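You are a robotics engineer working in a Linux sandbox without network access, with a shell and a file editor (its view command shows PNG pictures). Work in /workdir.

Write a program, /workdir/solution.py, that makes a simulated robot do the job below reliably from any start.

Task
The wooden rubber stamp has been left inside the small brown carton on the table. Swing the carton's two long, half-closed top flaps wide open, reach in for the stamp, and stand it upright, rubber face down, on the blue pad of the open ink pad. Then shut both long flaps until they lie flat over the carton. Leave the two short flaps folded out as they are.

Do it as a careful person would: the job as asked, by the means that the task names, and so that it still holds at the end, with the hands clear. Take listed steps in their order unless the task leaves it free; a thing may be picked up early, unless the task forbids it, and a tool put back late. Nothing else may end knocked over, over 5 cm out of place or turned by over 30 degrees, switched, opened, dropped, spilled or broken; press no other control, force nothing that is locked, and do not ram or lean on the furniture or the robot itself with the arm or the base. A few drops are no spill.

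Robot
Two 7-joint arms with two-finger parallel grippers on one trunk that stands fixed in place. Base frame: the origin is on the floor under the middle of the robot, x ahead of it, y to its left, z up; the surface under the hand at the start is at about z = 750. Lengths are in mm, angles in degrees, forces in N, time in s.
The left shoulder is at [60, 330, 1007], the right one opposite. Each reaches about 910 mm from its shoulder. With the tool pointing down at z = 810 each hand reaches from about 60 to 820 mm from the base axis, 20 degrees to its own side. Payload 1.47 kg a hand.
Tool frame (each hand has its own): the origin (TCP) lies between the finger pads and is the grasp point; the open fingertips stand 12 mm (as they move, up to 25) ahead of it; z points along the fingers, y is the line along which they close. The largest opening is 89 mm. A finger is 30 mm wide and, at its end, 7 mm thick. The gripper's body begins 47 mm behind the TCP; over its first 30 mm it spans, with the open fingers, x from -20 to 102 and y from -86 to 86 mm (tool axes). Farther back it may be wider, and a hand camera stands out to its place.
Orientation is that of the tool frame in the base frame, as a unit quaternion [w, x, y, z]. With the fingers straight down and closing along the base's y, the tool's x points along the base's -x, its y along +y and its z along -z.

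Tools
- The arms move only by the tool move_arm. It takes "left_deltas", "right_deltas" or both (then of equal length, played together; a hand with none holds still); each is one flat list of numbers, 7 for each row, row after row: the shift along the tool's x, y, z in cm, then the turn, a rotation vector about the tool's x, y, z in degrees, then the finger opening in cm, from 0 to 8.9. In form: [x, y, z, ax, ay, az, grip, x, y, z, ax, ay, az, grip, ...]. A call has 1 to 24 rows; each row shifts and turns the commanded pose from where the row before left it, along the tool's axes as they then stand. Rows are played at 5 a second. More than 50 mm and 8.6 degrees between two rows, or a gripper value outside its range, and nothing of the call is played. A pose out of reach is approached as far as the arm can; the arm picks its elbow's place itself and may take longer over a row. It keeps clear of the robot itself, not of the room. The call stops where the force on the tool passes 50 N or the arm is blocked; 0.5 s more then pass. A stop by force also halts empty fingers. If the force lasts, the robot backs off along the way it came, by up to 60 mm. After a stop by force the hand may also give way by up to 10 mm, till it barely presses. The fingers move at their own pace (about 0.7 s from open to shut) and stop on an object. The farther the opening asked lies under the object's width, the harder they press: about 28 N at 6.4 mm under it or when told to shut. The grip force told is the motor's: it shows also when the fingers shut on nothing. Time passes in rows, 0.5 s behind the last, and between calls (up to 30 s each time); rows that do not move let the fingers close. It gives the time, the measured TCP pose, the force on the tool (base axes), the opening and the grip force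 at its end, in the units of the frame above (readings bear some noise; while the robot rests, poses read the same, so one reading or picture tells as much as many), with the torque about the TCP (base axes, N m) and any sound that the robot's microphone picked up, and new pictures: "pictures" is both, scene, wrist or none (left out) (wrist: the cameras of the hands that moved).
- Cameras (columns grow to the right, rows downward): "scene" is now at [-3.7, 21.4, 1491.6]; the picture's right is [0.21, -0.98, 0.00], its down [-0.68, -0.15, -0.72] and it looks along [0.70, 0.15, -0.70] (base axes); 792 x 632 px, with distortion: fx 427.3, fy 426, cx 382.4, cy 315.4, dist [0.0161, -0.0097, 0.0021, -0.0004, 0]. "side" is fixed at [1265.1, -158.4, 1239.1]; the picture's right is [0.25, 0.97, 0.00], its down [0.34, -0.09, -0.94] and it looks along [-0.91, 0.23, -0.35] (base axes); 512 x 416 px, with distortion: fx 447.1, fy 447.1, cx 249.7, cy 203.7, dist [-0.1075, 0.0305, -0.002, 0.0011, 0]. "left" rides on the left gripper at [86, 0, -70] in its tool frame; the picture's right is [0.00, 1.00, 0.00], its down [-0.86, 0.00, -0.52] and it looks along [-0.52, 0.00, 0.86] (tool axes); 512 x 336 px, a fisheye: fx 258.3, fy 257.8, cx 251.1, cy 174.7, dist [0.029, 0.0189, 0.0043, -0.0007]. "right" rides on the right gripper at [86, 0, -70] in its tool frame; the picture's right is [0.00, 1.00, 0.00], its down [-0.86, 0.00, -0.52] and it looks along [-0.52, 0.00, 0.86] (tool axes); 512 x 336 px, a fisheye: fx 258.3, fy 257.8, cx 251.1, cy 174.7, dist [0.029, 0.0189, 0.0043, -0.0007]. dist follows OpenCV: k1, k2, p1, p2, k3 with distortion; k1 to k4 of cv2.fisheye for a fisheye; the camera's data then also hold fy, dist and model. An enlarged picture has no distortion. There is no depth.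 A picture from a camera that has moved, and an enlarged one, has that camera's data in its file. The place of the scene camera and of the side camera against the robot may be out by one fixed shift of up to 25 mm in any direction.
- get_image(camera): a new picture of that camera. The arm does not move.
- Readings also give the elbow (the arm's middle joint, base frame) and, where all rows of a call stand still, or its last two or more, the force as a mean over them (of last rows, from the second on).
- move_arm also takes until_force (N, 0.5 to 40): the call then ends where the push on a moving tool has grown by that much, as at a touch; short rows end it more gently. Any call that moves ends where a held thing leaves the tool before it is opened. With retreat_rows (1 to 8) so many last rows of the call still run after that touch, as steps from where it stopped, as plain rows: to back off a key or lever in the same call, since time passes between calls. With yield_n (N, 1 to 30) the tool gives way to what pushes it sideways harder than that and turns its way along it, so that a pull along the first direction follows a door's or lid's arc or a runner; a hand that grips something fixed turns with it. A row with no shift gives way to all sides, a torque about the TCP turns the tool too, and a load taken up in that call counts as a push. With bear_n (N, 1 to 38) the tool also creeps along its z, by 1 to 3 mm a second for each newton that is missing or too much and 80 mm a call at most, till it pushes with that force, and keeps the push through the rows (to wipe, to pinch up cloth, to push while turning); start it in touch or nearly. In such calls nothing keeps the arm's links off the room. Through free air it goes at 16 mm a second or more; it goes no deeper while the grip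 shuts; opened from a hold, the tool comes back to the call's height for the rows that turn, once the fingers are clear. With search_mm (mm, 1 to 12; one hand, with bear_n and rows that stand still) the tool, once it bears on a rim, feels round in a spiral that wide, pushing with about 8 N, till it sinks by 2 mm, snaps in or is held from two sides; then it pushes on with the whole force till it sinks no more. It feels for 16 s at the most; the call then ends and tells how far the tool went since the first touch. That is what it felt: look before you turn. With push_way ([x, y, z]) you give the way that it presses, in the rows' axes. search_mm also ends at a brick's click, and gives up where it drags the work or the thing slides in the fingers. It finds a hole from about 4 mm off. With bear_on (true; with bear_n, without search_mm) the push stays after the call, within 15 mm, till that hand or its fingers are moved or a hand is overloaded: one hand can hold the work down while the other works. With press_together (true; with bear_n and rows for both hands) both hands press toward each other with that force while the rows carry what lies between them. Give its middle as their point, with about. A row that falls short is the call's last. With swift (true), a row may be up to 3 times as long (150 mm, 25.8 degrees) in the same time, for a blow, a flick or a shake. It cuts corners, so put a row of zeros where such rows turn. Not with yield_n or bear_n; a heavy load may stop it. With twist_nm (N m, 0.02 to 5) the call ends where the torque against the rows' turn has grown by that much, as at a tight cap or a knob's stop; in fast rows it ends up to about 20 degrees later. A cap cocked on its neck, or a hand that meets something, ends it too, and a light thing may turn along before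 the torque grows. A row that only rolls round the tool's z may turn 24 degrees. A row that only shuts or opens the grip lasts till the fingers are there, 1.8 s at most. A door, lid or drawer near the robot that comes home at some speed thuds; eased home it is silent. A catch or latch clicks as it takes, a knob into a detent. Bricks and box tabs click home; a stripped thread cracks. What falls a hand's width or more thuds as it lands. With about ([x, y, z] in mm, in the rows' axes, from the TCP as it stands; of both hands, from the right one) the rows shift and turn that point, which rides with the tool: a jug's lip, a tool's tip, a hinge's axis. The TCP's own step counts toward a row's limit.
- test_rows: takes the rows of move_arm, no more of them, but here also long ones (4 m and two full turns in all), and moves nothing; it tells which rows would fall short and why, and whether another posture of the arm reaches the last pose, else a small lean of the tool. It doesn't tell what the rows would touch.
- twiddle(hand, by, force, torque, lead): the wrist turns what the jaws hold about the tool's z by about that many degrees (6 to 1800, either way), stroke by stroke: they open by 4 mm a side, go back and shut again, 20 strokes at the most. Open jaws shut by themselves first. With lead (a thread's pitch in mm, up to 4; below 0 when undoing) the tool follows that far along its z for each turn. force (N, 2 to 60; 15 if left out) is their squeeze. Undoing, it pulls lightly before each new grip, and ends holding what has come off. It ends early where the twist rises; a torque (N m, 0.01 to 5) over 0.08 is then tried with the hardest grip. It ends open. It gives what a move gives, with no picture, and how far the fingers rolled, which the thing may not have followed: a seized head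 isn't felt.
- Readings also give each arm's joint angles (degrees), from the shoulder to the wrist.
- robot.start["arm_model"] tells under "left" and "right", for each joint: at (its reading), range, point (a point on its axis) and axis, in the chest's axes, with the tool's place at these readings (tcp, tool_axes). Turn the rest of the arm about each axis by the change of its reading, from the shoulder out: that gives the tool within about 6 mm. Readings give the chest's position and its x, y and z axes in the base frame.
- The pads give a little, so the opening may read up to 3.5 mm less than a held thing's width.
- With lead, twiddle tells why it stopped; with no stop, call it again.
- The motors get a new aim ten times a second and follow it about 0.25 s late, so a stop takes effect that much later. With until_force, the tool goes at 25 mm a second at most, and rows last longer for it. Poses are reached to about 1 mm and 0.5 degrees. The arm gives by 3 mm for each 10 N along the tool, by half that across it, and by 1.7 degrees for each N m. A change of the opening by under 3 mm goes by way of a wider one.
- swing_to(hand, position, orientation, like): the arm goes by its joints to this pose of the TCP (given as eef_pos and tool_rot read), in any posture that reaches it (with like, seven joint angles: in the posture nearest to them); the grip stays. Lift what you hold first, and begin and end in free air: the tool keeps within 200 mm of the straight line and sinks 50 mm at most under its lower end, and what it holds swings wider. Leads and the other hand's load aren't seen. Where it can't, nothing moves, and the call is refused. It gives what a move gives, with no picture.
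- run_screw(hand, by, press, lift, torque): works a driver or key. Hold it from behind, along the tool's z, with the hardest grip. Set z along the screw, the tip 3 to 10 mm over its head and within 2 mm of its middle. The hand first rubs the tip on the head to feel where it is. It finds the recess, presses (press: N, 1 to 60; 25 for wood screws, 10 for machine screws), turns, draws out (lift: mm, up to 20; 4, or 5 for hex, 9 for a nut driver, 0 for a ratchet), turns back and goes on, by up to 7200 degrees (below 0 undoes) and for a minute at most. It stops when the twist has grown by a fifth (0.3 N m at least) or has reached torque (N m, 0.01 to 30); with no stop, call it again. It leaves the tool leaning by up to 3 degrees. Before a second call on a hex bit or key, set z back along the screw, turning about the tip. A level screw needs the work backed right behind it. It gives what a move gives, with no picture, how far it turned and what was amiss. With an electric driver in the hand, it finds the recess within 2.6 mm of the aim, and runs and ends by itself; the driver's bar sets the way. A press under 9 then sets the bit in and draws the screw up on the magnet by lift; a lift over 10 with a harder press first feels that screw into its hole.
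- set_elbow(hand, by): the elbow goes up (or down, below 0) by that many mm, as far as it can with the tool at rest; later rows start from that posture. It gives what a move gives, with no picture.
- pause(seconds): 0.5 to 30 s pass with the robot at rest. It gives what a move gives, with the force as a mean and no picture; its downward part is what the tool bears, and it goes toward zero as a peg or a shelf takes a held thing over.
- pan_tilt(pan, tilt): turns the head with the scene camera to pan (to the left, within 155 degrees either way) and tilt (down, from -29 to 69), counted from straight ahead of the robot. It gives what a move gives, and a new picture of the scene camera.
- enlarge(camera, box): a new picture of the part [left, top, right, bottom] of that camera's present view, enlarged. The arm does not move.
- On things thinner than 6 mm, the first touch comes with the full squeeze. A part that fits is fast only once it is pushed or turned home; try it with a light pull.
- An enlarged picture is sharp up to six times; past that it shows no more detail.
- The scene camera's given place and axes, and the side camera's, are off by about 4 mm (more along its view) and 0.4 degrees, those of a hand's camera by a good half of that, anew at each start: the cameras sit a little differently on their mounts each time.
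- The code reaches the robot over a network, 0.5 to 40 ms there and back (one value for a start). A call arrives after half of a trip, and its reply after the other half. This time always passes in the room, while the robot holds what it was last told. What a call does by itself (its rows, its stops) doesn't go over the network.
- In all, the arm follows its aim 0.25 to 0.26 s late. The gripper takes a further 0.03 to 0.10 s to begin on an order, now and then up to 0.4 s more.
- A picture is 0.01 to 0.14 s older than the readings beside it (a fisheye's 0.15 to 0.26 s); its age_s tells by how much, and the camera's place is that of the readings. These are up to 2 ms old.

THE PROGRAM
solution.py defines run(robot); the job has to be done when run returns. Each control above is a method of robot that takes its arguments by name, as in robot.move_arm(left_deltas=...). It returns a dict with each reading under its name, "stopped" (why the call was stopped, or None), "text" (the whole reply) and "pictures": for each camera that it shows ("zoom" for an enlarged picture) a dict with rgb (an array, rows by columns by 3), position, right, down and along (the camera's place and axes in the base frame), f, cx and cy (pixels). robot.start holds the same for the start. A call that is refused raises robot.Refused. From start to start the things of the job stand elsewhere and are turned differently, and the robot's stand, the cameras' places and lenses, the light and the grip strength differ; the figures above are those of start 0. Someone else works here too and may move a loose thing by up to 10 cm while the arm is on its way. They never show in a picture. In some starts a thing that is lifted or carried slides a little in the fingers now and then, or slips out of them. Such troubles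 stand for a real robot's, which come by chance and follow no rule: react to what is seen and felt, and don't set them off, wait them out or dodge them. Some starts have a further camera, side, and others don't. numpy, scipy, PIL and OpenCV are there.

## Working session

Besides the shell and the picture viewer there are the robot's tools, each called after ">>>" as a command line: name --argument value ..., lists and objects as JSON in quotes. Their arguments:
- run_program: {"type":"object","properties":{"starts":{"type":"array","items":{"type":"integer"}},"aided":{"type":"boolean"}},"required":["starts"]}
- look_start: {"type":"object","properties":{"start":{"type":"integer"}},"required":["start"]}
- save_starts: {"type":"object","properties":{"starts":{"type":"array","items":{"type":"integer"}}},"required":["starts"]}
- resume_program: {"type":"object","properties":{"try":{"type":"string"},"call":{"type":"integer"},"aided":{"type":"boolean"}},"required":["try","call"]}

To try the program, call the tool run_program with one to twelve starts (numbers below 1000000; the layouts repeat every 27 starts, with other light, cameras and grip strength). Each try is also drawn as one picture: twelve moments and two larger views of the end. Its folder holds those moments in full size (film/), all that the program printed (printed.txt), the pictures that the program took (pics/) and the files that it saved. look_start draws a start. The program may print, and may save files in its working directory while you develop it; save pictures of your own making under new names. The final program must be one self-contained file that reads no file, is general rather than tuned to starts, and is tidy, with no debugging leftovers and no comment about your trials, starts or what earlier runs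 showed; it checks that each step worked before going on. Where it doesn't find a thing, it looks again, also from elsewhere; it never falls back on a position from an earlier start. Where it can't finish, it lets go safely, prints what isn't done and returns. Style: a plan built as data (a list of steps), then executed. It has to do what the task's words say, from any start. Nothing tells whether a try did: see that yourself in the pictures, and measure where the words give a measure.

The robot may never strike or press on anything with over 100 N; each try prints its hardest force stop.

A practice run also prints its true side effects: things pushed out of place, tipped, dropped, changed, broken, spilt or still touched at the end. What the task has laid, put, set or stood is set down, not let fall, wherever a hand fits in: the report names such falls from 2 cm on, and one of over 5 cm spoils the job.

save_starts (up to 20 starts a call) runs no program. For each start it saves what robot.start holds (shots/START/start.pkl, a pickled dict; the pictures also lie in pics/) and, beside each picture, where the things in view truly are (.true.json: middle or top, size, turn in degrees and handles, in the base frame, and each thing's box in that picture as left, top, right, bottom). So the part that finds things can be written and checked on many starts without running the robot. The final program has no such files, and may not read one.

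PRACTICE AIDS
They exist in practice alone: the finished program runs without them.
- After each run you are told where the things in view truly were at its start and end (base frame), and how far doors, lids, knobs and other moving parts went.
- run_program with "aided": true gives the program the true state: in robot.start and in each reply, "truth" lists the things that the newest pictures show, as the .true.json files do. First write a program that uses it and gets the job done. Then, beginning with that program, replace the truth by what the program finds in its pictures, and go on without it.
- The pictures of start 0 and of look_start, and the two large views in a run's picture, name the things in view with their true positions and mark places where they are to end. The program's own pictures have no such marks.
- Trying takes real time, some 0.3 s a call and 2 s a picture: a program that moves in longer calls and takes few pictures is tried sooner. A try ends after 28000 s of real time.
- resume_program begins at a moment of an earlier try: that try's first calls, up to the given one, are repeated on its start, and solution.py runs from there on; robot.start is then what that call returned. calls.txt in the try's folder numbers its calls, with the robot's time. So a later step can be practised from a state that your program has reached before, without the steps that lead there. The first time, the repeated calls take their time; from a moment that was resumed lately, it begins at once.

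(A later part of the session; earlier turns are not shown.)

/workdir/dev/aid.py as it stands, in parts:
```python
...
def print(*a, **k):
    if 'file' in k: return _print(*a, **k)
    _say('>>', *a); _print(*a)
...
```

```bash
cd /workdir && cat dev/src/1_shapes.py; cat dev/build.py; ls dev
```

```text
"""Open the carton, stand its rubber stamp on the ink pad, and shut the carton again.

Lengths are in mm and angles in degrees. A pose is a 4 x 4 matrix in the base frame. A box is
the 4 x 4 matrix that maps the cube [-1, 1]^3 onto it. The plan is the list PLAN at the end.
"""
from contextlib import contextmanager, suppress
from dataclasses import dataclass, replace
from functools import cached_property, partial
from itertools import chain, dropwhile, product
from operator import itemgetter
from typing import Callable

import cv2
import numpy as np
from scipy import ndimage
from scipy.spatial.transform import Rotation


class Snag(Exception):
    """An attempt went wrong in a way that a fresh look and another attempt may mend."""


class NotFound(Snag):
    """A thing has been sought from all lookouts in vain."""


# ---------------------------------------------------------------------------------------------
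# Geometry

def grid(*ranges):
    """All combinations of one value from each range, one to a row."""
    return np.array(list(product(*ranges)), float)


UP = np.array([0.0, 0.0, 1.0])
CORNERS = grid((-1, 1), (-1, 1), (-1, 1))
NO_BOXES = np.zeros((0, 4, 4))


def spin(axis, angle):
    """The poses that are turned by the given angles about a coordinate axis."""
    angle = np.radians(np.asarray(angle, float))
    i, j = {"x": (1, 2), "y": (2, 0), "z": (0, 1)}[axis]
    poses = np.tile(np.eye(4), angle.shape + (1, 1))
    poses[..., i, i] = poses[..., j, j] = np.cos(angle)
    poses[..., j, i] = np.sin(angle)
    poses[..., i, j] = -np.sin(angle)
    return poses


def shift(x, y, z):
    """The poses that are shifted by the given lengths."""
    offset = np.stack(np.broadcast_arrays(x, y, z), -1)
    poses = np.tile(np.eye(4), offset.shape[:-1] + (1, 1))
    poses[..., :3, 3] = offset
    return poses


def place_of(poses):
    return poses[..., :3, 3]


def moved(poses, offset):
    """The poses shifted along the base axes."""
    return shift(*np.moveaxis(np.asarray(offset, float), -1, 0)) @ poses


def carry(poses, points):
    """The points (n, 3), given in each of the poses' own axes, in the base frame."""
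    return points @ np.swapaxes(poses[..., :3, :3], -1, -2) + poses[..., None, :3, 3]


def within(frame, points, half):
    """Which points lie over the rectangle with these half sizes in the frame's x and y."""
    return (np.abs(carry(np.linalg.inv(frame), points)[..., :2]) < half).all(-1)


def unit(vectors):
    return vectors / np.maximum(np.linalg.norm(vectors, axis=-1, keepdims=True), 1e-9)


def heading_of(vectors):
    return np.degrees(np.arctan2(vectors[..., 1], vectors[..., 0]))


def wrap(angle, period=360.0):
    return (angle + period / 2) % period - period / 2


def difference(a, b):
    """The shift (base axes) and the turn (a's axes) that lead from pose a to pose b."""
    turn = Rotation.from_matrix(a[:3, :3].T @ b[:3, :3]).as_rotvec(degrees=True)
    return place_of(b) - place_of(a), turn


def differ(a, b, length, angle):
    """Whether two poses lie farther apart than that length or that angle."""
    offset, turn = difference(a, b)
    return np.linalg.norm(offset) > length or np.linalg.norm(turn) > angle


def subdivide(path, stride, twist):
    """The poses along a path, after its first, no more than stride and twist apart."""
    poses = []
    for a, b in zip(path, path[1:]):
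        offset, turn = difference(a, b)
        count = max(1, int(np.ceil(max(np.linalg.norm(offset) / stride,
                                       np.linalg.norm(turn) / twist))))
        for share in np.arange(1, count + 1) / count:
            pose = moved(a, offset * share)
            pose[:3, :3] = a[:3, :3] @ Rotation.from_rotvec(turn * share, degrees=True).as_matrix()
            poses.append(pose)
    return np.array(poses)


def box(xs, ys, zs):
    """The box with these limits along the three axes."""
    limits = np.array([xs, ys, zs], float)
    return shift(*limits.mean(1)) @ np.diag([*np.ptp(limits, axis=1) / 2, 1.0])


def bounds_of(boxes, sweeps=0.0):
    """The least and the greatest coordinates that boxes reach, moving by the sweeps."""
    half = np.abs(boxes[..., :3, :3]) @ np.ones(3) + np.abs(sweeps) / 2
    return place_of(boxes) + sweeps / 2 - half, place_of(boxes) + sweeps / 2 + half


def separation(a, b, sweeps=0.0):
    """How far the boxes a, moving by the sweeps, stay from the boxes b; below 0 on overlap."""
    a, b = np.broadcast_arrays(a, b)
    half_way = np.broadcast_to(sweeps / 2, place_of(a).shape)
    edges = np.concatenate([a[..., :3, :3], b[..., :3, :3], half_way[..., None]], -1)
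    directions, (first, second) = unit(np.swapaxes(edges, -1, -2)), np.triu_indices(7, 1)
    normals = np.cross(directions[..., first, :], directions[..., second, :])
    normals = unit(np.where(np.linalg.norm(normals, axis=-1, keepdims=True) < 1e-3, UP, normals))
    between = np.abs(normals @ (place_of(a) + half_way - place_of(b))[..., None])[..., 0]
    return (between - np.abs(normals @ edges).sum(-1)).max(-1)


# ---------------------------------------------------------------------------------------------
# The shapes of the things and of the hand

TABLE = 750.0
LEFT, RIGHT = 1, -1
HANDS = {LEFT: "left", RIGHT: "right"}

CARTON_LENGTH, CARTON_WIDTH, CARTON_HEIGHT, CARD = 250.0, 180.0, 130.0, 4.0
FLAP_DEPTH, SHORT_FLAP_DEPTH, FLAP_LIMIT = 88.0, 80.0, 170.0
CARTON_HALF = np.array([CARTON_LENGTH, CARTON_WIDTH]) / 2
RIM = TABLE + CARTON_HEIGHT
LONG_FLAP = box((-CARTON_LENGTH / 2, CARTON_LENGTH / 2), (-FLAP_DEPTH, 0), (0, CARD))
# Where the long flaps, and all four flaps, stand in the list of a carton's boxes.
FLAP_INDEX = {LEFT: -2, RIGHT: -1}
ALL_FLAPS = [-2, -1, 3, 6]

# The stamp's own axes: the origin in the middle of the rubber face, x along it, z up the handle.
STAMP_BLOCK = box((-30.5, 30.5), (-14.5, 14.5), (4, 17.5))
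STAMP_FACE = box((-28.5, 28.5), (-12.5, 12.5), (0, 4))
KNOB_HEIGHT, KNOB_RADIUS, KNOB_TAPER = 56.0, 15.5, 0.39
NECK_HEIGHT, NECK_RADIUS = 34.0, 7.8
STAMP_BOXES = np.array([STAMP_BLOCK, STAMP_FACE, box((-14, 14), (-14, 14), (17, 71))])


def lying(axis, angle):
    """The pose of a stamp that is tipped about one of its axes, with its knob on the ground."""
    return shift(0, 0, KNOB_RADIUS) @ spin(axis, angle) @ shift(0, 0, -KNOB_HEIGHT)


# How the stamp rests on level ground: upright, on its side, on its end.
POSTURES = [np.eye(4), lying("x", 89.5), lying("y", 111.5)]
# How it lies across the ink pad's rim: with its knob on the pad, with its knob on the table.
PROPPED = [lying("x", 71), lying("x", 108)]

# The ink pad's own axes: the origin in the middle of the blue top, x along it.
PAD_HALF = np.array([50.0, 31.0])
PAD_TOP = TABLE + 14.0
PAD_CASE = box((-55, 55), (-36, 36), (TABLE - PAD_TOP, 0))


def knob_of(stamp):
    return place_of(stamp @ shift(0, 0, KNOB_HEIGHT))


def middle_of(stamp):
    return place_of(stamp @ shift(0, 0, 30))


def hinge_frame(side):
    """A long flap's hinge in the carton's axes, with x along it and y pointing outward."""
    return spin("z", 90 - 90 * side) @ shift(0, CARTON_WIDTH / 2, CARTON_HEIGHT)


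def carton_body():
    """The floor, the walls and the folded-out short flaps in the carton's axes."""
    u, v = CARTON_LENGTH / 2, CARTON_WIDTH / 2
    long_wall = box((-u, u), (v - CARD, v), (0, CARTON_HEIGHT))
    short_wall = box((u - CARD, u), (-v, v), (0, CARTON_HEIGHT - 5))
    short_flap = (shift(u, 0, CARTON_HEIGHT - 5) @ spin("y", FLAP_LIMIT)
                  @ box((-SHORT_FLAP_DEPTH, 0), (CARD - v, v - CARD), (0, CARD)))
    half = np.array([long_wall, short_wall, short_flap])
    return np.array([box((-u, u), (-v, v), (0, CARD)), *half, *spin("z", 180) @ half])


CARTON_BODY = carton_body()


def carton_frames(values):
    """The axes of body, left flap and right flap, for rows of x, y, yaw and the flaps' angles."""
    x, y, yaw, left, right = np.moveaxis(np.asarray(values, float), -1, 0)
    frame = shift(x, y, TABLE) @ spin("z", yaw)
    return frame, *(frame @ hinge_frame(side) @ spin("x", -angle)
                    for side, angle in ((LEFT, left), (RIGHT, right)))


def carton_boxes(values):
    """The boxes of the body, followed by those of the left and the right flap."""
    frame, *flaps = carton_frames(values)
    body = frame[..., None, :, :] @ CARTON_BODY
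    return np.concatenate([body, np.stack(flaps, -3) @ LONG_FLAP], -3)


@dataclass(frozen=True)
class Carton:
    """Where the carton stands, and how far its long flaps are open (0 is shut)."""
    x: float
    y: float
    yaw: float
    left: float
    right: float

    @property
    def values(self):
        return np.array([self.x, self.y, self.yaw, self.left, self.right])

    @property
    def frame(self):
        return shift(self.x, self.y, TABLE) @ spin("z", self.yaw)

    @property
    def boxes(self):
        return carton_boxes(self.values)

    @property
    def grounds(self):
        """The floor and the open flaps, as rectangles (frame, half sizes) that can bear a thing."""
        grounds = [(self.frame @ shift(0, 0, CARD), CARTON_HALF)]
        for slab in self.boxes[ALL_FLAPS]:
            half = np.linalg.norm(slab[:3, :3], axis=0)
            underside = slab @ np.diag([*1 / half, 1]) @ spin("x", 180) @ shift(0, 0, half[2])
            if underside[2, 2] > 0.9:
                grounds.append((underside, half[:2] + KNOB_RADIUS))
        return grounds

    def angle(self, side):
        return getattr(self, HANDS[side])

    def with_angle(self, side, angle):
        return replace(self, **{HANDS[side]: angle})

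    def flap_frame(self, side, angle):
        """Axes in which the flap lies along -y from its hinge, with z out of its outer face."""
        return self.frame @ hinge_frame(side) @ spin("x", -angle)


# The hand's largest opening, and how many of its boxes are the pads and the fingers.
WIDEST, FINGER_BOXES = 89.0, 4


def hand_boxes(opening):
    """The hand in the tool's axes: pads and fingers first, then linkage, body, camera, wrist."""
    def at_opening(values):
        return np.interp(opening, (0, 35, 55, WIDEST), values)

    inner, tip = opening / 2, at_opening((25, 25, 22.5, 12))
    knuckle_y, knuckle_z = at_opening((52, 68, 76, 87)), at_opening((-38, -47, -54, -68))
    halves = [box((-16, 16), (inner, inner + 7), (tip - 41, tip)),
              box((-11, 11), (inner + 6, inner + 14), (tip - 41, tip - 10)),
              box((-14, 14), (inner, (inner + 16 + knuckle_y) / 2), (-60, tip - 42)),
              box((-8, 8), (inner, knuckle_y), (-95, (tip - 46 + knuckle_z) / 2))]
    return np.array([*(spin("z", turn) @ half for half in halves for turn in (0, 180)),
                     box((-23, 30), (-53, 53), (-85, -47)),
                     box((-39, 39), (-53, 53), (-160, -85)),
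                     box((-57, -33), (-14, 14), (-121, -82)),
                     box((30, 85), (-7, 7), (-130, -88)),
                     box((72, 111), (-15, 15), (-101, -66)),
                     box((-48, 48), (-48, 48), (-295, -160))])


def tool_turn(heading, tilt):
    """The tool leaning from straight down toward a heading; above 0 the camera is on top."""
    return spin("z", heading) @ spin("y", -np.asarray(tilt, float)) @ spin("x", 180)


"""python3 dev/build.py [aid|log|lib] ['{faults}'] : writes solution.py (with the dev aid appended if asked) and dev/lib.py"""
import sys,glob,pickle,os
src=''.join(open(f).read() for f in sorted(glob.glob('/workdir/dev/src/[0-9]_*.py')))
open('/workdir/dev/lib.py','w').write(src)
if len(sys.argv)>1 and sys.argv[1]!='lib':
    src+='\n\nMODE=%r\n'%sys.argv[1]+open('/workdir/dev/aid.py').read()
if len(sys.argv)>2:
    faults=eval(sys.argv[2])
    for s in list(faults):
        p=f'/workdir/shots/{s}/start.pkl'
        if os.path.exists(p):
            st=pickle.load(open(p,'rb')); faults[int(round(sum(st['left_eef_pos'])*10+sum(st['right_eef_pos'])*10))]=faults[s]
    src+='\nFAULTS=%r\n'%faults+open('/workdir/dev/inject.py').read()
if len(sys.argv)<2 or sys.argv[1]!='lib':
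    open('/workdir/solution.py','w').write(src)
print(len(src.splitlines()),'lines')
aid.py
build.py
cand0.pkl
cand1.pkl
col.py
digest.py
e1.py
e10.py
e11.py
e2.py
e3.py
e4.py
e5.py
e6.py
e7.py
e8.py
e9.py
ed.py
explib.py
final_starts.txt
findset
geo.py
inject.py
kin.py
lg.sh
lib.py
lib_old.py
m0.png
m1.png
m2.png
maps.pkl
mkfind.py
mkset.py
mock.py
mont.py
rep.py
replay.py
sheet.py
src
src_025
src_029
src_030
src_033
src_036
src_039
summ.py
t.png
t2.png
t_144.py
t_c.py
t_cand.py
t_cand2.py
t_carry.py
t_carve.py
t_col.py
t_dbg.py
t_dim.py
t_disc.py
t_drag.py
t_ev.py
t_ev2.py
t_feas.py
t_feas2.py
t_find.py
t_find2.py
t_find3.py
t_fit.py
t_flap.py
t_gone.py
t_h2.py
t_held.py
t_lie.py
t_lie2.py
t_map.py
t_map2.py
t_maps.py
t_mem.py
t_miss.py
t_neg.py
t_one.py
t_pad.py
t_padmove.py
t_plan.py
t_prof.py
t_prof2.py
t_prop.py
t_prop2.py
t_prop3.py
t_prop4.py
t_prop5.py
t_prop6.py
t_push.py
t_q.py
t_rad.py
t_routes.py
t_routes2.py
t_scan.py
t_scan2.py
t_show.py
t_stack.py
t_start.py
t_sum.py
t_track.py
t_track2.py
t_var.py
t_var2.py
tile.py
```

```bash
cd /workdir && cat dev/aid.py dev/kin.py; cat dev/inject.py | head -60; sed -n 1,60p dev/replay.py; cat dev/ed.py; ls runs/035_start16 runs/033_start837016
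```

```text
# ---- development aid (never part of the final program)
import pickle, time, traceback
np.set_printoptions(precision=1, suppress=True, linewidth=250)
LIMIT = 650
_LOG = open('log.txt', 'w'); _EV = []; _T = {}; _S = {'n': 0, 'clock': 0, 'moves': []}
def _say(*a): print(*a, file=_LOG, flush=True)
def _note(d):
    for t in d.get('truth') or []:
        _T[t['name'] + ('T' if 'top' in t else '')] = dict(t, n=_S['n'])
    if 'clock' in d: _S['clock'] = d['clock']
    if 'left_eef_pos' in d: _S['last'] = d
def _tcarton():
    if 'small carton back flap' not in _T or 'small carton front flap' not in _T: return None
    b, f = _T['small carton back flap'], _T['small carton front flap']
    k = b if b['n'] >= f['n'] else f; s = 1 if k is b else -1
    ax = np.array(k['axis']); yaw = wrap(heading_of(ax), 180)
    c = np.array(k['pivot']) - s * 90 * spin('z', yaw)[:3, 1]
    return Carton(c[0], c[1], yaw, b['now'], f['now'])
def _tpad():
    if 'ink padT' not in _T: return None
    return shift(*_T['ink padT']['top']) @ spin('z', _T['ink padT']['yaw'])
def _tstamp():
    t = _T.get('rubber stamp')
    if not t: return None
    k = np.array(t['handles'][0]); z = unit(k - np.array(t['centre']))
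    if t.get('tilt', 0) < 1: z = UP
    x = spin('z', t['yaw'])[:3, 0]; x = unit(x - (x @ z) * z)
    p = shift(*(k - KNOB_HEIGHT * z)); p[:3, :3] = np.column_stack([x, np.cross(z, x), z]); return p
def _desc(t):
    a = t[:3, 2]; return '%s h%d t%d' % (t[:3, 3].round().astype(int), heading_of(t[:3, 0] + a), np.degrees(np.arccos(-a[2].clip(-1, 1))))
class _Proxy:
    def __init__(s, r): s._r = r; s.start = r.start; s.Refused = r.Refused; _note(r.start)
    def __getattr__(s, name):
        def call(**kw):
            before = {k: v for k, v in _T.items()}
            if _S['n'] > LIMIT: raise RuntimeError('call limit')
            try: d = getattr(s._r, name)(**kw)
            except s._r.Refused as e: _say('  REFUSED', name, e); raise
            _S['n'] += 1; _note(d)
            if name == 'test_rows':
                if 'short' in d['text']: _say('  test:', d['text'][:200])
            elif 'left_eef_pos' in d:
                h = kw.get('hand') or ('left' if 'left_deltas' in kw else 'right')
                w, x, y, z = d[h + '_tool_rot']; p = shift(*d[h + '_eef_pos']); p[:3, :3] = Rotation.from_quat([x, y, z, w]).as_matrix()
                extra = ''
                st = _T.get('rubber stamp')
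                if st and st['n'] == _S['n'] and np.linalg.norm(np.array(st['handles'][0]) - p[:3, 3]) < 30:
                    l = np.linalg.inv(p) @ _tstamp(); extra = ' knob%s ax%s tilt %s' % (knob_of(l), (l[:3, 2] * 100).round(), st.get('tilt'))
                snd = [l for l in d['text'].splitlines() if 'sound' in l or 'heard' in l]
                _say(' ', _S['n'], '%.0fs' % d['clock'], name[:5], h[0], _desc(p), 'w%.1f' % d[h + '_gripper_width'], 'g%.0f' % d[h + '_grip_force'], 'F%.1f' % np.linalg.norm(d[h + '_ft_force']),
                     'J', np.round(d[h + '_joint angles']).astype(int), 'e%d' % d[h + '_elbow'][2], (d['stopped'] or '')[:90] + extra, *snd)
            for k in ('rubber stamp', 'ink padT', 'small carton back flap'):
                key = {'rubber stamp': 'centre', 'ink padT': 'top'}.get(k, 'pivot')
                if k in before and np.linalg.norm(np.subtract(before[k][key], _T[k][key])) > 4 and not (k == 'rubber stamp' and _S.get('job') and _S['job'].holder):
                    _say('  MOVED', k, before[k][key], _T[k][key], _T[k].get('yaw'), _T[k].get('tilt'), 'since', before[k]['n'])
            return d
        return call
def _plain(a):
    if isinstance(a, View):
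        pic = dict(a.picture); pic['rgb'] = cv2.imencode('.png', pic['rgb'])[1]
        return {'view': pic, 'fg': a.foreground}
    if isinstance(a, Carton): return {'carton': a.values}
    if isinstance(a, (list, tuple)): return [_plain(x) for x in a]
    return a
def _perr(r, t):
    if r is None or t is None: return 'None' if r is None else 'no truth'
    o = min((difference(t, r @ spin('z', a)) for a in (0, 180)), key=lambda e: np.linalg.norm(e[1]))
    return '%s %s' % o
def _wrap(name, truth):
    real = globals()[name]
    def f(*a):
        t0 = time.process_time(); r = r0 = real(*a); t = truth(); dt = time.process_time() - t0
        q = ''
        if name == 'find_stamp': q, r = 'q%.2f' % r0[0], r0[1]
        _EV.append({'fn': name, 'n': _S['n'], 'args': _plain(a), 'result': _plain(r), 'truth': _plain(t), 'raw': dict(_T)})
        if name == 'fit_carton': err = (r and t and r.values - t.values, t and t.values) if t else r and r.values
        else: err = _perr(r, t) if t is not None else (None if r is None else _desc(r))
        _say(' ', name, len(_EV) - 1, 'err', err, q, '%.1fs' % dt)
        return r0
    globals()[name] = f
_wrap('fit_carton', _tcarton); _wrap('fit_pad', _tpad); _wrap('find_stamp', _tstamp); _wrap('track_stamp', _tstamp); _wrap('fit_held_stamp', _tstamp)
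_print = print
def print(*a, **k):
    if 'file' in k: return _print(*a, **k)
    _say('>>', *a); _print(*a)
_carry_out, _run = carry_out, run
def carry_out(step, job, **a):
    _S['job'] = job; _say('==', step.goal); return _carry_out(step, job, **a)
def run(robot):
    try: _run(_Proxy(robot))
    except Exception:
        _say(traceback.format_exc()); _print(traceback.format_exc()[-600:])
    finally:
        job = _S.get('job')
        pickle.dump({'ev': _EV, 'tops': job and job.heights.tops, 'bare': job and job.heights.bare}, open('ev.pkl', 'wb'))
        c = _tcarton(); _say('END', _S['clock'], c and c.values, _T.get('rubber stamp'), _T.get('ink padT'), 'cpu %.0f' % time.process_time(), 'rss', __import__('resource').getrusage(0).ru_maxrss >> 10)
import pickle,numpy as np
from scipy.spatial.transform import Rotation as Rot
np.set_printoptions(precision=1,suppress=True)
d=pickle.load(open('shots/0/start.pkl','rb'))
def fk(m,q):
    R=np.eye(3);t=np.zeros(3);pts=[];axs=[]
    for a,p,dq in zip(m['axis'],m['point'],np.array(q)-m['at']):
        a=np.array(a)/np.linalg.norm(a);p=np.array(p)
        pts.append(R@p+t);axs.append(R@a)
        Q=Rot.from_rotvec(a*dq,degrees=True).as_matrix()
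        t=t+R@(p-Q@p);R=R@Q
    return R@m['tcp']+t,R@np.array(m['tool_axes']).T,np.array(pts),np.array(axs)
for h in('left','right'):
    m=d['arm_model'][h]
    p,R,pts,axs=fk(m,[0]*7); print(h,p,R,pts,axs,sep='\n')
    for q4 in (0,10,20,25,30,40,60,90,120,150,170,180):
        p,R,pts,axs=fk(m,[0,0,0,q4,0,0,0]); print(q4,round(np.linalg.norm(pts[4]-pts[0]),1),end='; ')
# ---- fault injection (dev only): FAULTS maps a start number to a list of faults
import os, re
_START = int(re.findall(r'start(\d+)', os.getcwd())[-1]) if re.search(r'start\d+', os.getcwd()) else None
_F = {}
_init = Job.__init__
def _job_init(self, robot):
    _init(self, robot)
    key = int(round(sum(robot.start['left_eef_pos']) * 10 + sum(robot.start['right_eef_pos']) * 10))
    _F.update(FAULTS.get(_START) or FAULTS.get(key) or {}); _say('FAULTS', _START, key, _F)
Job.__init__ = _job_init
_travel = Arms.travel
def _drop(self, side, turn):
    if turn: self.follow({side: [self.pose(side) @ spin('y', turn)]})
    self.grip(side, 60); self.grip(side, 0); _say('INJECT drop at', _desc(self.pose(side)))
    raise Snag('injected drop')
def travel(self, side, target, room, load=NO_BOXES, then=()):
    if len(load) and _F.get('drop'):
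        share, turn = _F['drop'].pop(0)
        path = self._crossing(side, target, room, np.concatenate([hand_boxes(31), load]))
        poses = subdivide(path[:2], 10, 4)
        self.follow({side: [path[0], poses[int(share * (len(poses) - 1))]]})
        _drop(self, side, turn)
    return _travel(self, side, target, room, load, then)
Arms.travel = travel
_survey, _pick, _swing = survey, pick_stamp, swing_flaps
_take = Route.take
def take(self, stamp):
    if _F.get('refuse') and stamp[2, 2] < 0.9:
        _F['refuse'] -= 1; _say('INJECT refuse'); return None
    return _take(self, stamp)
Route.take = take
_drag = plan_drag
def plan_drag(stamp, goal, room):
    r = _drag(stamp, goal, room); _say('  drag', r[0], _desc(r[1]), r[2]); return r
def pick_stamp(job, side, tool, way):
    if _F.get('stamp'):
        d = _F.pop('stamp'); job.stamp = moved(job.stamp, d); tool = moved(tool, d); way = moved(way, d); job.last_places = [middle_of(job.stamp)]; _say('INJECT stamp')
    if _F.get('pad'):
        dx, dy, a = _F.pop('pad'); job.pad = moved(job.pad, (dx, dy, 0)) @ spin('z', a); _say('INJECT pad')
    _pick(job, side, tool, way)
def swing_flaps(job, flaps, goal):
    if _F.get('carton') and _F['carton'][0] == goal:
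        _, dx, dy, a = _F.pop('carton'); c = job.carton; job.carton = replace(c, x=c.x + dx, y=c.y + dy, yaw=c.yaw + a); _say('INJECT carton')
    _swing(job, flaps, goal)
import sys,pickle,glob,time
sys.path.insert(0,'/workdir/dev')
import lib
from lib import *
from tile import tile
np.set_printoptions(precision=1,suppress=True,linewidth=200)
def rich(a):
    if isinstance(a,dict) and 'view' in a:
        p=dict(a['view']); p['rgb']=cv2.imdecode(p['rgb'],1); return View(p,a['fg'])
    if isinstance(a,dict) and 'carton' in a: return Carton(*a['carton'])
    if isinstance(a,list): return [rich(x) for x in a]
    return a
def events(fn,pattern='*'):
    for f in sorted(glob.glob(f'/workdir/runs/{pattern}/ev.pkl')):
        for k,e in enumerate(pickle.load(open(f,'rb'))['ev']):
            if e['fn']==fn: yield f.split('/')[-2]+':%d'%k,e
def event(tag):
    r,k=tag.split(':'); return pickle.load(open(f'/workdir/runs/{r}/ev.pkl','rb'))['ev'][int(k)]
def perr(r,t):
    return min((difference(t,r@spin('z',a)) for a in (0,180)),key=lambda e:np.linalg.norm(e[1]))
def draw(view,items,text='',gain=1.0,scale=1):
    im=(view.picture['rgb'][...,::-1]*gain).clip(0,255).astype(np.uint8).copy()
    im[view.unhidden==0]=(im[view.unhidden==0]*0.7+(60,0,0)).astype(np.uint8)
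    im=cv2.resize(im,None,fx=scale,fy=scale,interpolation=cv2.INTER_CUBIC)
    for model,values,col,screens in items:
        p=view.project(model.strokes(values,view.eye))[::2][model.visible(view,values,screens)]
        for u in (p+.5)*scale-.5: cv2.circle(im,tuple(int(x) for x in u.round()),1,col,-1)
    cv2.putText(im,text,(4,14),0,.5,(0,255,255),1); return im
def edit(p,pairs):
    p='/workdir/dev/src/'+p if '/' not in p else p
    s=open(p).read()
    for a,b in pairs:
        if isinstance(a,tuple):
            i=s.index(a[0]); j=s.index(a[1],i) if a[1] else len(s)
            s=s[:i]+b+s[j:]
        else:
            assert s.count(a)==1,(s.count(a),a)
            s=s.replace(a,b)
    open(p,'w').write(s)
runs/033_start837016:
calls.txt
film
film.png
pics
printed.txt
solution.py

runs/035_start16:
calls.txt
ev.pkl
film
film.png
log.txt
pics
printed.txt
solution.py
```

```bash
cd /workdir && grep -n "class HeightMap" -A110 dev/src/2_vision.py; cat dev/mock.py
```

```text
500:class HeightMap:
501-    """How high the other things on the table are at most; all is high until it has been seen."""
502-    STEP = 10.0
503-    LEVELS = TABLE + np.arange(0, 230, 10)
504-    GROUND = lattice(*WORK_AREA, STEP)
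505-
506-    def __init__(self):
507-        self.tops = np.full(self.GROUND.shape[:2], self.LEVELS[-1])
508-        self.bare = np.zeros(self.tops.shape, bool)
509-
510-    def carve(self, views, carton, pad):
511-        """Counts as free all space through which the cloth shows in one of the views."""
512-        space = self.GROUND[:, :, None] + self.LEVELS[:, None] * UP
513-        free = np.max([view.shows("lit cloth", space) for view in views], 0) > 0.5
514-        free[..., -1] = True
515-        tops = self.LEVELS[free.argmax(-1)]
516-        self.bare = free[..., 0]
517-        table = np.zeros(tops.shape, np.uint8)
518-        cells = np.argwhere(ndimage.binary_opening(self.bare, iterations=2))[:, ::-1]
519-        cv2.fillConvexPoly(table, cv2.convexHull(cells.astype(np.int32)), 1)
520-        modelled = (within(carton.frame, self.GROUND, CARTON_HALF + (120, 50))
521-                    | within(pad, self.GROUND, PAD_HALF + (30, 100)) & (tops < TABLE + 120))
522-        tall = (table > 0) & ~modelled & (tops > TABLE + 45)
523-        self.tops = ndimage.grey_dilation(ndimage.grey_opening(np.where(tall, tops, TABLE), 3), 5)
524-
525-    def at(self, points):
526-        """The heights under the points."""
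527-        rows, columns = (np.rint((points[..., axis].clip(low, high) - low) / self.STEP).astype(int)
528-                         for axis, (low, high) in enumerate(WORK_AREA))
529-        return self.tops[rows, columns]
530-
531-    def free_spots(self, carton, pad):
532-        """Bare places with room all round, best first: by the pad, in front, beyond the carton."""
533-        def distance_from(cells):
534-            return ndimage.distance_transform_edt(~cells) * self.STEP
535-
536-        tall = (self.tops > TABLE) | within(carton.frame, self.GROUND, CARTON_HALF + FLAP_DEPTH)
537-        taken = ~self.bare | within(pad, self.GROUND, PAD_HALF + (20, 90))
538-        free = (distance_from(taken) >= 45) & (distance_from(tall) >= 50)
539-        free &= within(shift(580, 0, 0), self.GROUND, (200, 520))
540-        places, cramped = self.GROUND[free][:, :2], (140 - distance_from(tall)[free]).clip(0)
541-        aims = [(580, pad[1, 3]), (400, 0), (520, 2 * carton.y - pad[1, 3])] if free.any() else []
542-        return [places[(cramped + np.linalg.norm(places - aim, axis=-1) / 2).argmin()]
543-                for aim in aims]
544-
"""kinematic mock: python3 dev/mock.py mode first last   (mode: plain, slip, move)"""
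import sys,pickle,glob,time,re,io,contextlib
sys.path.insert(0,'/workdir/dev')
import lib
from lib import *
from col import truth
np.set_printoptions(precision=1,suppress=True,linewidth=200)
MAPS={}
for f in sorted(glob.glob('/workdir/runs/02[4-9]*/ev.pkl')+glob.glob('/workdir/runs/03*/ev.pkl')):
    MAPS.setdefault(int(re.findall(r'start(\d+)',f)[0])%27,[]).append(f)
_M={}
def maps(f):
    if f not in _M: d=pickle.load(open(f,'rb')); _M[f]=(d['tops'],d['bare'])
    return _M[f]
def desc(t):
    a=t[:3,2]; return '%s h%d t%d'%(t[:3,3].round().astype(int),heading_of(t[:3,0]+a),np.degrees(np.arccos(-a[2].clip(-1,1))))
def gap(a,b):
    if not len(a) or not len(b): return 99.
    ca,cb=carry(a,CORNERS),carry(b,CORNERS)
    i,j=np.nonzero(((ca.min(1)[:,None]<cb.max(1)[None]+1)&(ca.max(1)[:,None]>cb.min(1)[None]-1)).all(-1))
    return separation(a[i],b[j]).min() if len(i) else 99.
class Refused(Exception): pass
class Mock:
    Refused=Refused
    def __init__(s,seed,mode):
        s.rng=r=np.random.default_rng(seed); s.layout=seed%27; s.mode=mode
        s.start=pickle.load(open(f'/workdir/shots/{s.layout}/start.pkl','rb')); T=truth(s.layout)
        c=T['rubber stamp']['centre']; s.carton=Carton(c[0],c[1],0,42,42); p=T['ink padT']; s.pad=shift(*p['top'])@spin('z',p['yaw'])
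        s.stamp=s.carton.frame@shift(0,0,4)@spin('z',-90); s.holder=None
        dx,dy=c[0]-650,c[1]+90
        s.stacks=np.array([box((368+dx,525+dx),(390+dy,515+dy),(750,912)),box((649+dx,800+dx),(520+dy,630+dy),(750,951))])
        r.integers(len(MAPS[s.layout])); s.map=pickle.load(open('/workdir/dev/maps.pkl','rb'))[s.layout]['new']
        a=Arms(s); s.tool={k:a.pose(k) for k in HANDS}; s.width={k:89. for k in HANDS}; s.mounts=Cameras(s,a).mounts
        s.bias=r.normal(0,1.8,2); s.n=0; s.log=[]; s.notes=[]; s.stopped=None
        s.slips=r.integers(1,3) if mode=='slip' else 0; s.move_at=r.integers(15,75) if mode=='move' else 1e9
    def note(s,t): s.notes.append('%d:%s'%(s.n,t)); s.log.append('   !! '+t)
    def noisy(s,pose,k=1.): return moved(pose,(*(s.bias+s.rng.normal(0,1.2*k,2)),0))@np.eye(4)
    def reply(s,**k):
        s.n+=1; d={'stopped':None,'text':''}
        for side,h in HANDS.items():
            x,y,z,w=Rotation.from_matrix(s.tool[side][:3,:3]).as_quat()
            d.update({h+'_tool_rot':[w,x,y,z],h+'_eef_pos':place_of(s.tool[side]),h+'_gripper_width':s.width[side],h+'_joint angles':[*EASY_JOINTS,0],h+'_elbow':[0,0,1300]})
        if s.n>=s.move_at: s.shove()
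        return {**d,**k}
    def hands(s): return np.concatenate([s.tool[k]@hand_boxes(s.width[k]) for k in HANDS])
    def shove(s):
        what=s.rng.choice(['pad','pad','stamp','carton'])
        for _ in range(50):
            d=np.append(unit(s.rng.normal(size=2))*s.rng.uniform(30,100),0); turn=spin('z',s.rng.uniform(-25,25))
            if what=='pad':
                p=moved(s.pad,d)@turn; b=(p@box((-56,56),(-37,110),(-13,2)))[None]
                if gap(b,np.concatenate([s.carton.boxes,s.stacks]))>5 and s.stamp[2,3]<760: s.pad=p; break
            elif what=='stamp' and not s.holder and s.stamp[2,3]<760:
                p=moved(s.stamp,d)@turn
                if within(s.carton.frame,place_of(p)[None],CARTON_HALF).all() and gap(p@STAMP_BOXES,np.concatenate([s.carton.boxes[1:],s.hands()]))>2: s.stamp=p; break
            elif what=='carton' and not s.holder and s.stamp[2,3]<760:
                c=replace(s.carton,x=s.carton.x+d[0],y=s.carton.y+d[1],yaw=s.rng.uniform(-20,20))
                if gap(c.boxes,np.concatenate([s.stacks,s.hands(),[s.pad@box((-56,56),(-37,110),(-13,2))]]))>15:
                    s.stamp=c.frame@np.linalg.inv(s.carton.frame)@s.stamp; s.carton=c; break
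        else: return
        s.move_at=1e9; s.log.append('   ** shove %s %s'%(what,d)); s.notes.append('(%d shove %s)'%(s.n,what))
    def drop(s):
        at=middle_of(s.stamp); s.width[s.holder]=0.; s.holder=None; r=s.rng
        inside=within(s.carton.frame,at[None],CARTON_HALF).all()
        for k in range(500):
            post=POSTURES[r.choice(3,p=(.25,.65,.1))]
            xy=at[:2]+r.normal(0,18+k/4,2); p=shift(*xy,TABLE)
            if within(s.carton.frame,place_of(p)[None],CARTON_HALF).all(): p=moved(p,4*UP)
            st=p@spin('z',r.uniform(0,360))@post; st=moved(st,(place_of(p)-middle_of(st))*(1,1,0))
            if gap(st@STAMP_BOXES,np.concatenate([s.carton.boxes[1:],[s.pad@PAD_CASE],s.stacks,s.hands()]))>0.5: break
        s.stamp=st; s.log.append('   ** drop to %s %s'%(middle_of(st),st[:3,2])); s.notes.append('(%d drop %s)'%(s.n,'in' if p[2,3]>751 else 'out'))
    def contacts(s,side):
        """pushes flaps; returns name and depth of the worst rigid contact"""
        hand=s.tool[side]@hand_boxes(s.width[side]); mine=hand
        if s.holder==side: mine=np.concatenate([hand,s.stamp@STAMP_BOXES])
        worst=[]
        for flap in HANDS:
            slab=lambda a:(s.carton.flap_frame(flap,a)@LONG_FLAP)[None]
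            a0=s.carton.angle(flap); g=gap(mine,slab(a0))
            if g<0:
                for da in np.ravel([(k,-k) for k in np.arange(.5,14,.5)]):
                    if 0<=a0+da<=170 and gap(mine,slab(a0+da))>=0:
                        s.carton=s.carton.with_angle(flap,a0+da)
                        if s.width[side]>5 or gap(hand[:4],slab(a0))>=0: s.grazed+=abs(da)
                        break
                else: worst.append((g,'flap'))
        table=box((0,2000),(-2000,2000),(0,TABLE))[None]
        for name,b in (('body',s.carton.frame@CARTON_BODY),('pad',(s.pad@PAD_CASE)[None]),('stack',s.stacks),('table',table),('hand',s.tool[-side]@hand_boxes(s.width[-side]))):
            worst.append((gap(hand,b),'hand-'+name))
            if s.holder==side: worst.append((gap(s.stamp@STAMP_BOXES[:2],b)+.3,'load-'+name))
        if not s.holder: worst.append((gap(hand,s.stamp@STAMP_BOXES[:2]),'hand-block')); 
        if not s.holder:
            k=carry(np.linalg.inv(hand),knob_of(s.stamp)[None])[:,0]; half=np.linalg.norm(hand[:,:3,:3],axis=1)
            worst.append((np.linalg.norm(((np.abs(k)-1).clip(0)*half),axis=1).min()-KNOB_RADIUS+2,'hand-knob'))
        return min(worst)
    def set_grip(s,side,w):
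        if s.holder==side:
            if w<30: return
            s.holder=None; low=carry(s.stamp@STAMP_BOXES[:2],CORNERS)[...,2].min()
            on=within(s.pad,place_of(s.stamp)[None],PAD_HALF).all(); ground=PAD_TOP if on else TABLE+4*within(s.carton.frame,place_of(s.stamp)[None],CARTON_HALF).all()
            if low-ground>4: s.note('FALL %.0f'%(low-ground))
            post=min(POSTURES,key=lambda p:abs(p[2,2]-s.stamp[2,2]))
            yaw=max(range(0,360),key=lambda a:np.trace((spin('z',a)@post)[:3,:3].T@s.stamp[:3,:3]))
            alt=max(range(0,360),key=lambda a:np.trace((spin('z',a)@post@spin('z',180))[:3,:3].T@s.stamp[:3,:3]))
            st=max((shift(0,0,ground)@spin('z',yaw)@post,shift(0,0,ground)@spin('z',alt)@post@spin('z',180)),key=lambda p:np.trace(p[:3,:3].T@s.stamp[:3,:3]))
            s.stamp=moved(st,(middle_of(s.stamp)-middle_of(st))*(1,1,0))
        elif w<30<s.width[side] and not s.holder:
            k=carry(np.linalg.inv(s.tool[side]),knob_of(s.stamp)[None])[0]
            if abs(k[0])<13 and abs(k[1])<s.width[side]/2 and -12<k[2]<22:
                s.stamp=moved(s.stamp,-k[1]*s.tool[side][:3,1]*(1,1,0)); s.holder=side; s.held=np.linalg.inv(s.tool[side])@s.stamp; s.width[side]=31.; return
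        s.width[side]=w
    def rows(s,kw):
        return {side:np.reshape(kw[h+'_deltas'],(-1,7)) for side,h in HANDS.items() if h+'_deltas' in kw}
    def step(s,t,row,k=1):
        o=shift(*row[:3]*10/k); o[:3,:3]=Rotation.from_rotvec(row[3:6]/k,degrees=True).as_matrix(); return t@o
    def reach(s,side,t):
        along=t[:3,2]; arm=place_of(t)-WRIST_BEHIND*along-SHOULDER*(1,side,1); ahead=arm@along
        return 200<np.hypot(ahead,np.linalg.norm(arm-ahead*along)-WRIST_ASIDE)<640
    def test_rows(s,**kw):
        for side,rows in s.rows(kw).items():
            t=s.tool[side]
            for row in rows:
                t=s.step(t,row)
                if not s.reach(side,t): s.log.append('   short '+desc(t)); return s.reply(text='short')
        return s.reply()
    def move_arm(s,pictures=None,until_force=None,bear_n=None,push_way=None,**kw):
        rows=s.rows(kw); stop=None; s.grazed=0; hit=set()
        for side,rr in rows.items():
            assert len(rr)<=24 and np.linalg.norm(rr[:,:3],axis=1).max()<=5.001 and np.linalg.norm(rr[:,3:6],axis=1).max()<=8.6
        for i in range(len(next(iter(rows.values())))):
            for side,rr in rows.items():
                row=rr[i]; s.set_grip(side,row[6]*10); t0=s.tool[side]; t1=s.step(t0,row)
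                if not s.reach(side,t1): s.note('UNREACHED '+desc(t1)); return s.reply()
                if bear_n:
                    s.stamp=moved(s.stamp,(place_of(t1)-place_of(t0))*(1,1,0)); s.tool[side]=t1; continue
                for t in subdivide([t0,t1],5 if min(t0[2,3],t1[2,3])<1000 else 50,8):
                    before=s.tool[side],s.stamp; s.tool[side]=t
                    if s.holder==side: s.stamp=t@s.held
                    g,name=s.contacts(side)
                    if g<0:
                        if until_force and g<getattr(s,'last_g',0)-.01: stop='force '+name; s.tool[side]=subdivide([before[0],t],.5,8)[0]; s.stamp=s.tool[side]@s.held if s.holder==side else s.stamp
                        if stop:
                            for u in subdivide([before[0],t],.5,8):
                                s.tool[side]=u
                                if s.holder==side: s.stamp=u@s.held
                                g=s.contacts(side)[0]
                                if g<0: break
                            s.last_g=g; break
                        if not until_force and g<-1.5 and name not in hit: hit.add(name); s.note('HIT %s %.0f %s'%(name,g,desc(t)))
                    s.last_g=min(g,0)
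                if stop: break
                if s.holder==side and s.slips and s.stamp[2,3]>790 and s.rng.random()<.06: s.slips-=1; s.drop()
            if stop: break
        if s.grazed>4: s.note('graze %.0f'%s.grazed)
        s.log.append(' %d %s %s'%(s.n,' | '.join('%s %s w%.0f'%(HANDS[k][0],desc(s.tool[k]),s.width[k]) for k in rows),stop or ''))
        return s.reply(stopped=stop)
    def swing_to(s,hand,position,orientation,like):
        side=1 if hand=='left' else -1; w,x,y,z=orientation; t=shift(*position); t[:3,:3]=Rotation.from_quat([x,y,z,w]).as_matrix(); s.tool[side]=t
        if s.holder==side: s.stamp=t@s.held
        s.log.append(' %d swing %s'%(s.n,desc(t))); return s.reply()
    def pic(s,name):
        p=dict(s.start['pictures'][name])
        if name in HANDS.values():
            side=1 if name=='left' else -1; c=s.tool[side]@s.mounts[side]; p.update(position=c[:3,3],right=c[:3,0],down=c[:3,1],along=c[:3,2])
        return p
    def get_image(s,camera): return s.reply(pictures={camera:s.pic(camera)})
    def enlarge(s,camera,box): return s.reply(pictures={'zoom':dict(s.pic(camera),box=box)})
    def pan_tilt(s,pan,tilt): return s.reply(pictures={'scene':s.pic('scene')})
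    # ---- vision
    def seen(s,view,points,more=NO_BOXES):
        px=view.project(points); b=view.picture.get('box',(0,0,*view.size))
        hands=[h for h in s.hands() if np.abs(carry(np.linalg.inv(h),view.eye[None])).max()>1.2]
        return (in_sight(view.eye,points,np.concatenate([s.carton.boxes,s.stacks,hands,more]))&(px>b[:2]).all(1)&(px<b[2:]).all(1)).mean()
    def pad_seen(s,view): return s.seen(view,carry(s.pad,lattice((-48,48),(-28,28),8).reshape(-1,3)+UP),s.stamp@STAMP_BOXES)
    def stamp_seen(s,view): return s.seen(view,carry(s.stamp,np.concatenate([grid((-25,0,25),(-10,10),[12]),grid((-8,8),(-8,8),(50,62))])))
    def install(s):
        def carton(base,flaps,k=1):
            c=s.carton; n=s.bias+s.rng.normal(0,1.5*k,2); c=replace(base,x=c.x+n[0],y=c.y+n[1],yaw=c.yaw+s.rng.normal(0,.4*k))
            for f in flaps: c=c.with_angle(f,float(np.clip(round(s.carton.angle(f)+s.rng.normal(0,1.7)),0,170)))
            return c
        lib.spot_carton=lambda views,c,reach:carton(c,(),3)
        lib.fit_carton=lambda views,c,flaps:carton(c,flaps)
        lib.spot_pad=lambda views,area:s.noisy(s.pad,2) if any(s.pad_seen(v)>.4 for v in views) and all(a<x<b for x,(a,b) in zip(s.pad[:2,3],area)) else None
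        lib.fit_pad=lambda view,pad:s.noisy(s.pad)@spin('z',s.rng.normal(0,.8)) if s.pad_seen(view)>.25 and not has_moved(pad,s.pad,14,15) else None
        def find(view,near,reach,grounds,screens):
            if np.abs(knob_of(s.stamp)-near)[:2].max()<reach and s.stamp_seen(view)>.55: return s.rng.uniform(.3,.45),s.noisy(s.stamp,.5)
            return .1,None
        lib.find_stamp=find
        lib.track_stamp=lambda view,stamp,screens:s.noisy(s.stamp,.4) if s.stamp_seen(view)>.5 and not has_moved(stamp,s.stamp,12,12) else None
        lib.fit_held_stamp=lambda views,stamp,tool,screens:s.noisy(s.stamp,.5) if s.stamp_seen(views[0])>.3 else None
        lib.spot_blobs=lambda view,colour,area,level,size:[np.append(middle_of(s.stamp)[:2]+s.rng.normal(0,8,2),level)] if s.stamp_seen(view)>.5 else []
        def carve(h,*a): h.tops,h.bare=s.map
        lib.HeightMap.carve=carve
        lib.print=lambda t:(s.log.append('>> '+t),t!='Done.' and s.notes.append('%d:%s'%(s.n,t.split(': ',1)[-1])))
    def verdict(s):
        ok=s.stamp[2,2]>.99 and within(s.pad,carry(s.stamp@STAMP_FACE,CORNERS),PAD_HALF).all() and max(s.carton.left,s.carton.right)<6 and not s.holder
        return 'ok' if ok else 'FAIL'
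if __name__=='__main__':
    mode=sys.argv[1]; seeds=range(int(sys.argv[2]),int(sys.argv[3])) if len(sys.argv)>3 else [int(sys.argv[2])]
    for seed in seeds:
        m=Mock(seed,mode); m.install(); t=time.time()
        try: lib.run(m)
        except Exception:
            import traceback; m.notes.append('CRASH '+traceback.format_exc()[-400:])
        notes=[]; 
        for n in m.notes:
            if not notes or n.split(':',1)[-1]!=notes[-1].split(':',1)[-1]: notes.append(n)
        print(mode,seed,'L%d'%m.layout,m.verdict(),m.n,'%.0fs'%(time.time()-t),'; '.join(notes)[:420],flush=True)
        if len(seeds)==1: print('\n'.join(m.log))
```

```bash
cd /workdir && ls runs/*/log.txt | wc -l && python3 - <<'E'
import glob,re
rows=[]
for f in sorted(glob.glob('runs/*/log.txt')):
    L=open(f).read().splitlines()
    es=[(int(m.group(1)),l) for l in L for m in [re.search(r'\] e(\d+)',l)] if m]
    if es:
        e,l=min(es); rows.append((e,f.split('/')[1],l[:130]))
print(len(rows))
for r in sorted(rows)[:32]: print(*r)
E
python3 dev/build.py log
```

```text
128
126
1005 020_start4   323 540s move_ l [241  94 955] h30 t31 w88.9 F0.4 J [-13 -95  63 147  47  86  45] e1005 
1019 017_start0   235 540s move_ r [ 620 -338  911] h74 t54 w0.0 F0.9 J [ 98 -88 -89 107 -40  58 -64] e1019 
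1024 020_start2   124 222s move_ r [ 229 -341 1075] h0 t31 w88.4 F0.6 J [  2 -97  -3 160  -3  85   0] e1024 
1030 017_start2   120 204s move_ r [ 230 -336 1076] h0 t30 w88.8 F0.5 J [  1 -96  -1 160  -2  85   0] e1030 
1031 031_start9   906 2110s move_ r [ 625 -321  782] h22 t68 w48.1 F2.0 J [ 108  -80 -121  137  -17  -38  -68] e1031 stopped in row 7 (right hand)
1034 018_start9   246 514s move_ l [585 147 871] h-76 t55 w0.0 F0.2 J [111 -83 -99 123 -52  31 -46] e1034 
1037 032_start36   1140 1862s move_ r [ 527 -303  894] h60 t71 w89.0 F1.0 J [  76  -82 -101  144  -24   21  -76] e1037 
1040 017_start4   222 477s move_ r [ 236 -322 1077] h0 t30 w88.6 F0.3 J [ 11 -94  -1 160  -6  84  10] e1040 
1041 020_start9   187 396s move_ l [708 181 856] h-46 t71 w31.3 F1.4 J [ 125  -80 -111  118  -19  -15  -67] e1041 stopped in row 2 (left hand): th
1046 018_start0   223 476s move_ r [ 620 -340  909] h74 t55 w0.0 F0.2 J [ 98 -82 -92 108 -33  54 -68] e1046 
1056 031_start10   108 237s move_ l [529 229 779] h0 t59 w48.0 F0.5 J [-96 -76 118 154  -3 -61  76] e1056  knob[-9.   1.  10.9] ax[-46.   0. -89.] 
1074 014_start52011   100 174s move_ l [740 139 824] h-77 t49 w30.7 F0.5 J [-34  72  62  79 -12  41 -75] e1074 stopped in row 10 (left hand): the forc
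1087 017_start3   123 234s move_ l [735 181 825] h-63 t29 w30.3 F1.2 J [-39  70  68  84 -49  46 -35] e1087 stopped in row 9 (left hand): the force
1087 030_start5   182 319s move_ r [ 656 -320  894] h90 t71 w88.6 F0.7 J [ 120  -70 -116   82   12   72 -107] e1087 
1102 035_start16   195 337s move_ l [ 687 -124  786] h-71 t30 w30.6 g21 F1.2 J [ 21  62  19  65   9  33 -50] e1102  knob[-6.2  0.1 15.3] ax[85. 28.
1107 035_start12   92 152s move_ l [605 -58 785] h-126 t19 w47.8 g0 F0.5 J [  5  62  42  68 -19  62 -88] e1107  knob[-3.7  4.6 14.4] ax[-91.  26. -
1108 018_start3   73 118s move_ l [653   4 995] h-87 t2 w31.1 F0.9 J [ 26  60  22  21 -21 101 -55] e1108  knob[ 2.5 -0.1  6.8] ax[ 26.   0. -96.] 
1108 023_start18   72 115s move_ l [567 -76 979] h-7 t9 w30.6 F0.8 J [ 32  61  23  22 -15 106  34] e1108  knob[0.6 0.  5. ] ax[ 53.  -4. -85.] tilt
1112 031_start22   255 570s move_ l [586 174 885] h-90 t70 w88.8 F0.9 J [ 116  -66 -108  113   14   45 -107] e1112 
1115 020_start5   72 116s move_ l [645  -7 979] h4 t2 w30.2 F0.3 J [27 58  8 27 -5 98 35] e1115  knob[-2.  -0.1  5.5] ax[ 50.  -1. -86.] tilt 33
1118 009_start0   112 201s move_ r [ 665 -365  875] h83 t54 w0.2 F0.8 J [ 119  -62 -118   86    3   64 -100] e1118 
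1118 026_start36   101 198s move_ l [740 140 824] h-88 t51 w51.5 F0.7 J [  11   58  -16   66   70   73 -119] e1118  knob[ 2.6 -1.   9.4] ax[ 78.  -
1118 035_start42   152 263s move_ r [572 219 801] h0 t70 w31.4 g28 F0.9 J [  51   58   12   78 -107   60  133] e1118 stopped in row 8 (right hand):
1119 009_start16   133 246s move_ r [ 665 -362  871] h83 t55 w0.0 F0.5 J [ 119  -62 -119   86    4   63 -100] e1119 
1121 030_start9   335 900s move_ l [720 141 825] h-29 t58 w30.7 F0.8 J [-30  61  57 114  18 -34 -66] e1121 stopped in row 9 (left hand): the force
1122 022_start2   120 194s move_ l [528 235 824] h113 t51 w31.2 F0.9 J [  4  58  29  63 -33 116  -2] e1122 stopped in row 10 (left hand): the forc
1124 011_start9   97 164s move_ l [741 135 825] h-78 t36 w30.4 F0.3 J [ 159  -60 -136   75   -2   45  -73] e1124 stopped in row 5 (left hand): the
1133 020_start0   118 220s move_ l [ 611 -103  787] h-6 t10 w47.7 F0.3 J [ 21  55  24  71 -17  50  47] e1133  knob[-0.1 -2.8 16.7] ax[-97.  26.  -
1133 025_start269638   97 192s move_ l [584  79 824] h-78 t50 w30.8 F0.7 J [ -20   57   36   85 -147  -38   76] e1133 stopped in row 9 (left hand): the
1136 026_start43   100 195s move_ l [584  83 823] h-89 t60 w52.1 F1.2 J [ 134  -59 -117  115   21   30 -108] e1136  knob[0.4 0.6 7.6] ax[ 87.  -0. 
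1136 035_start15   112 195s move_ l [639 212 915] h-95 t40 w30.9 g28 F1.4 J [-54  61  76  93 -21  62 -78] e1136  knob[1.4 0.4 5.6] ax[ 65.   5. -76
1138 025_start169257   179 294s move_ l [807 -44 951] h-30 t43 w88.6 F0.9 J [21 53  8 60 -6 24 -2] e1138 
1957 lines
```

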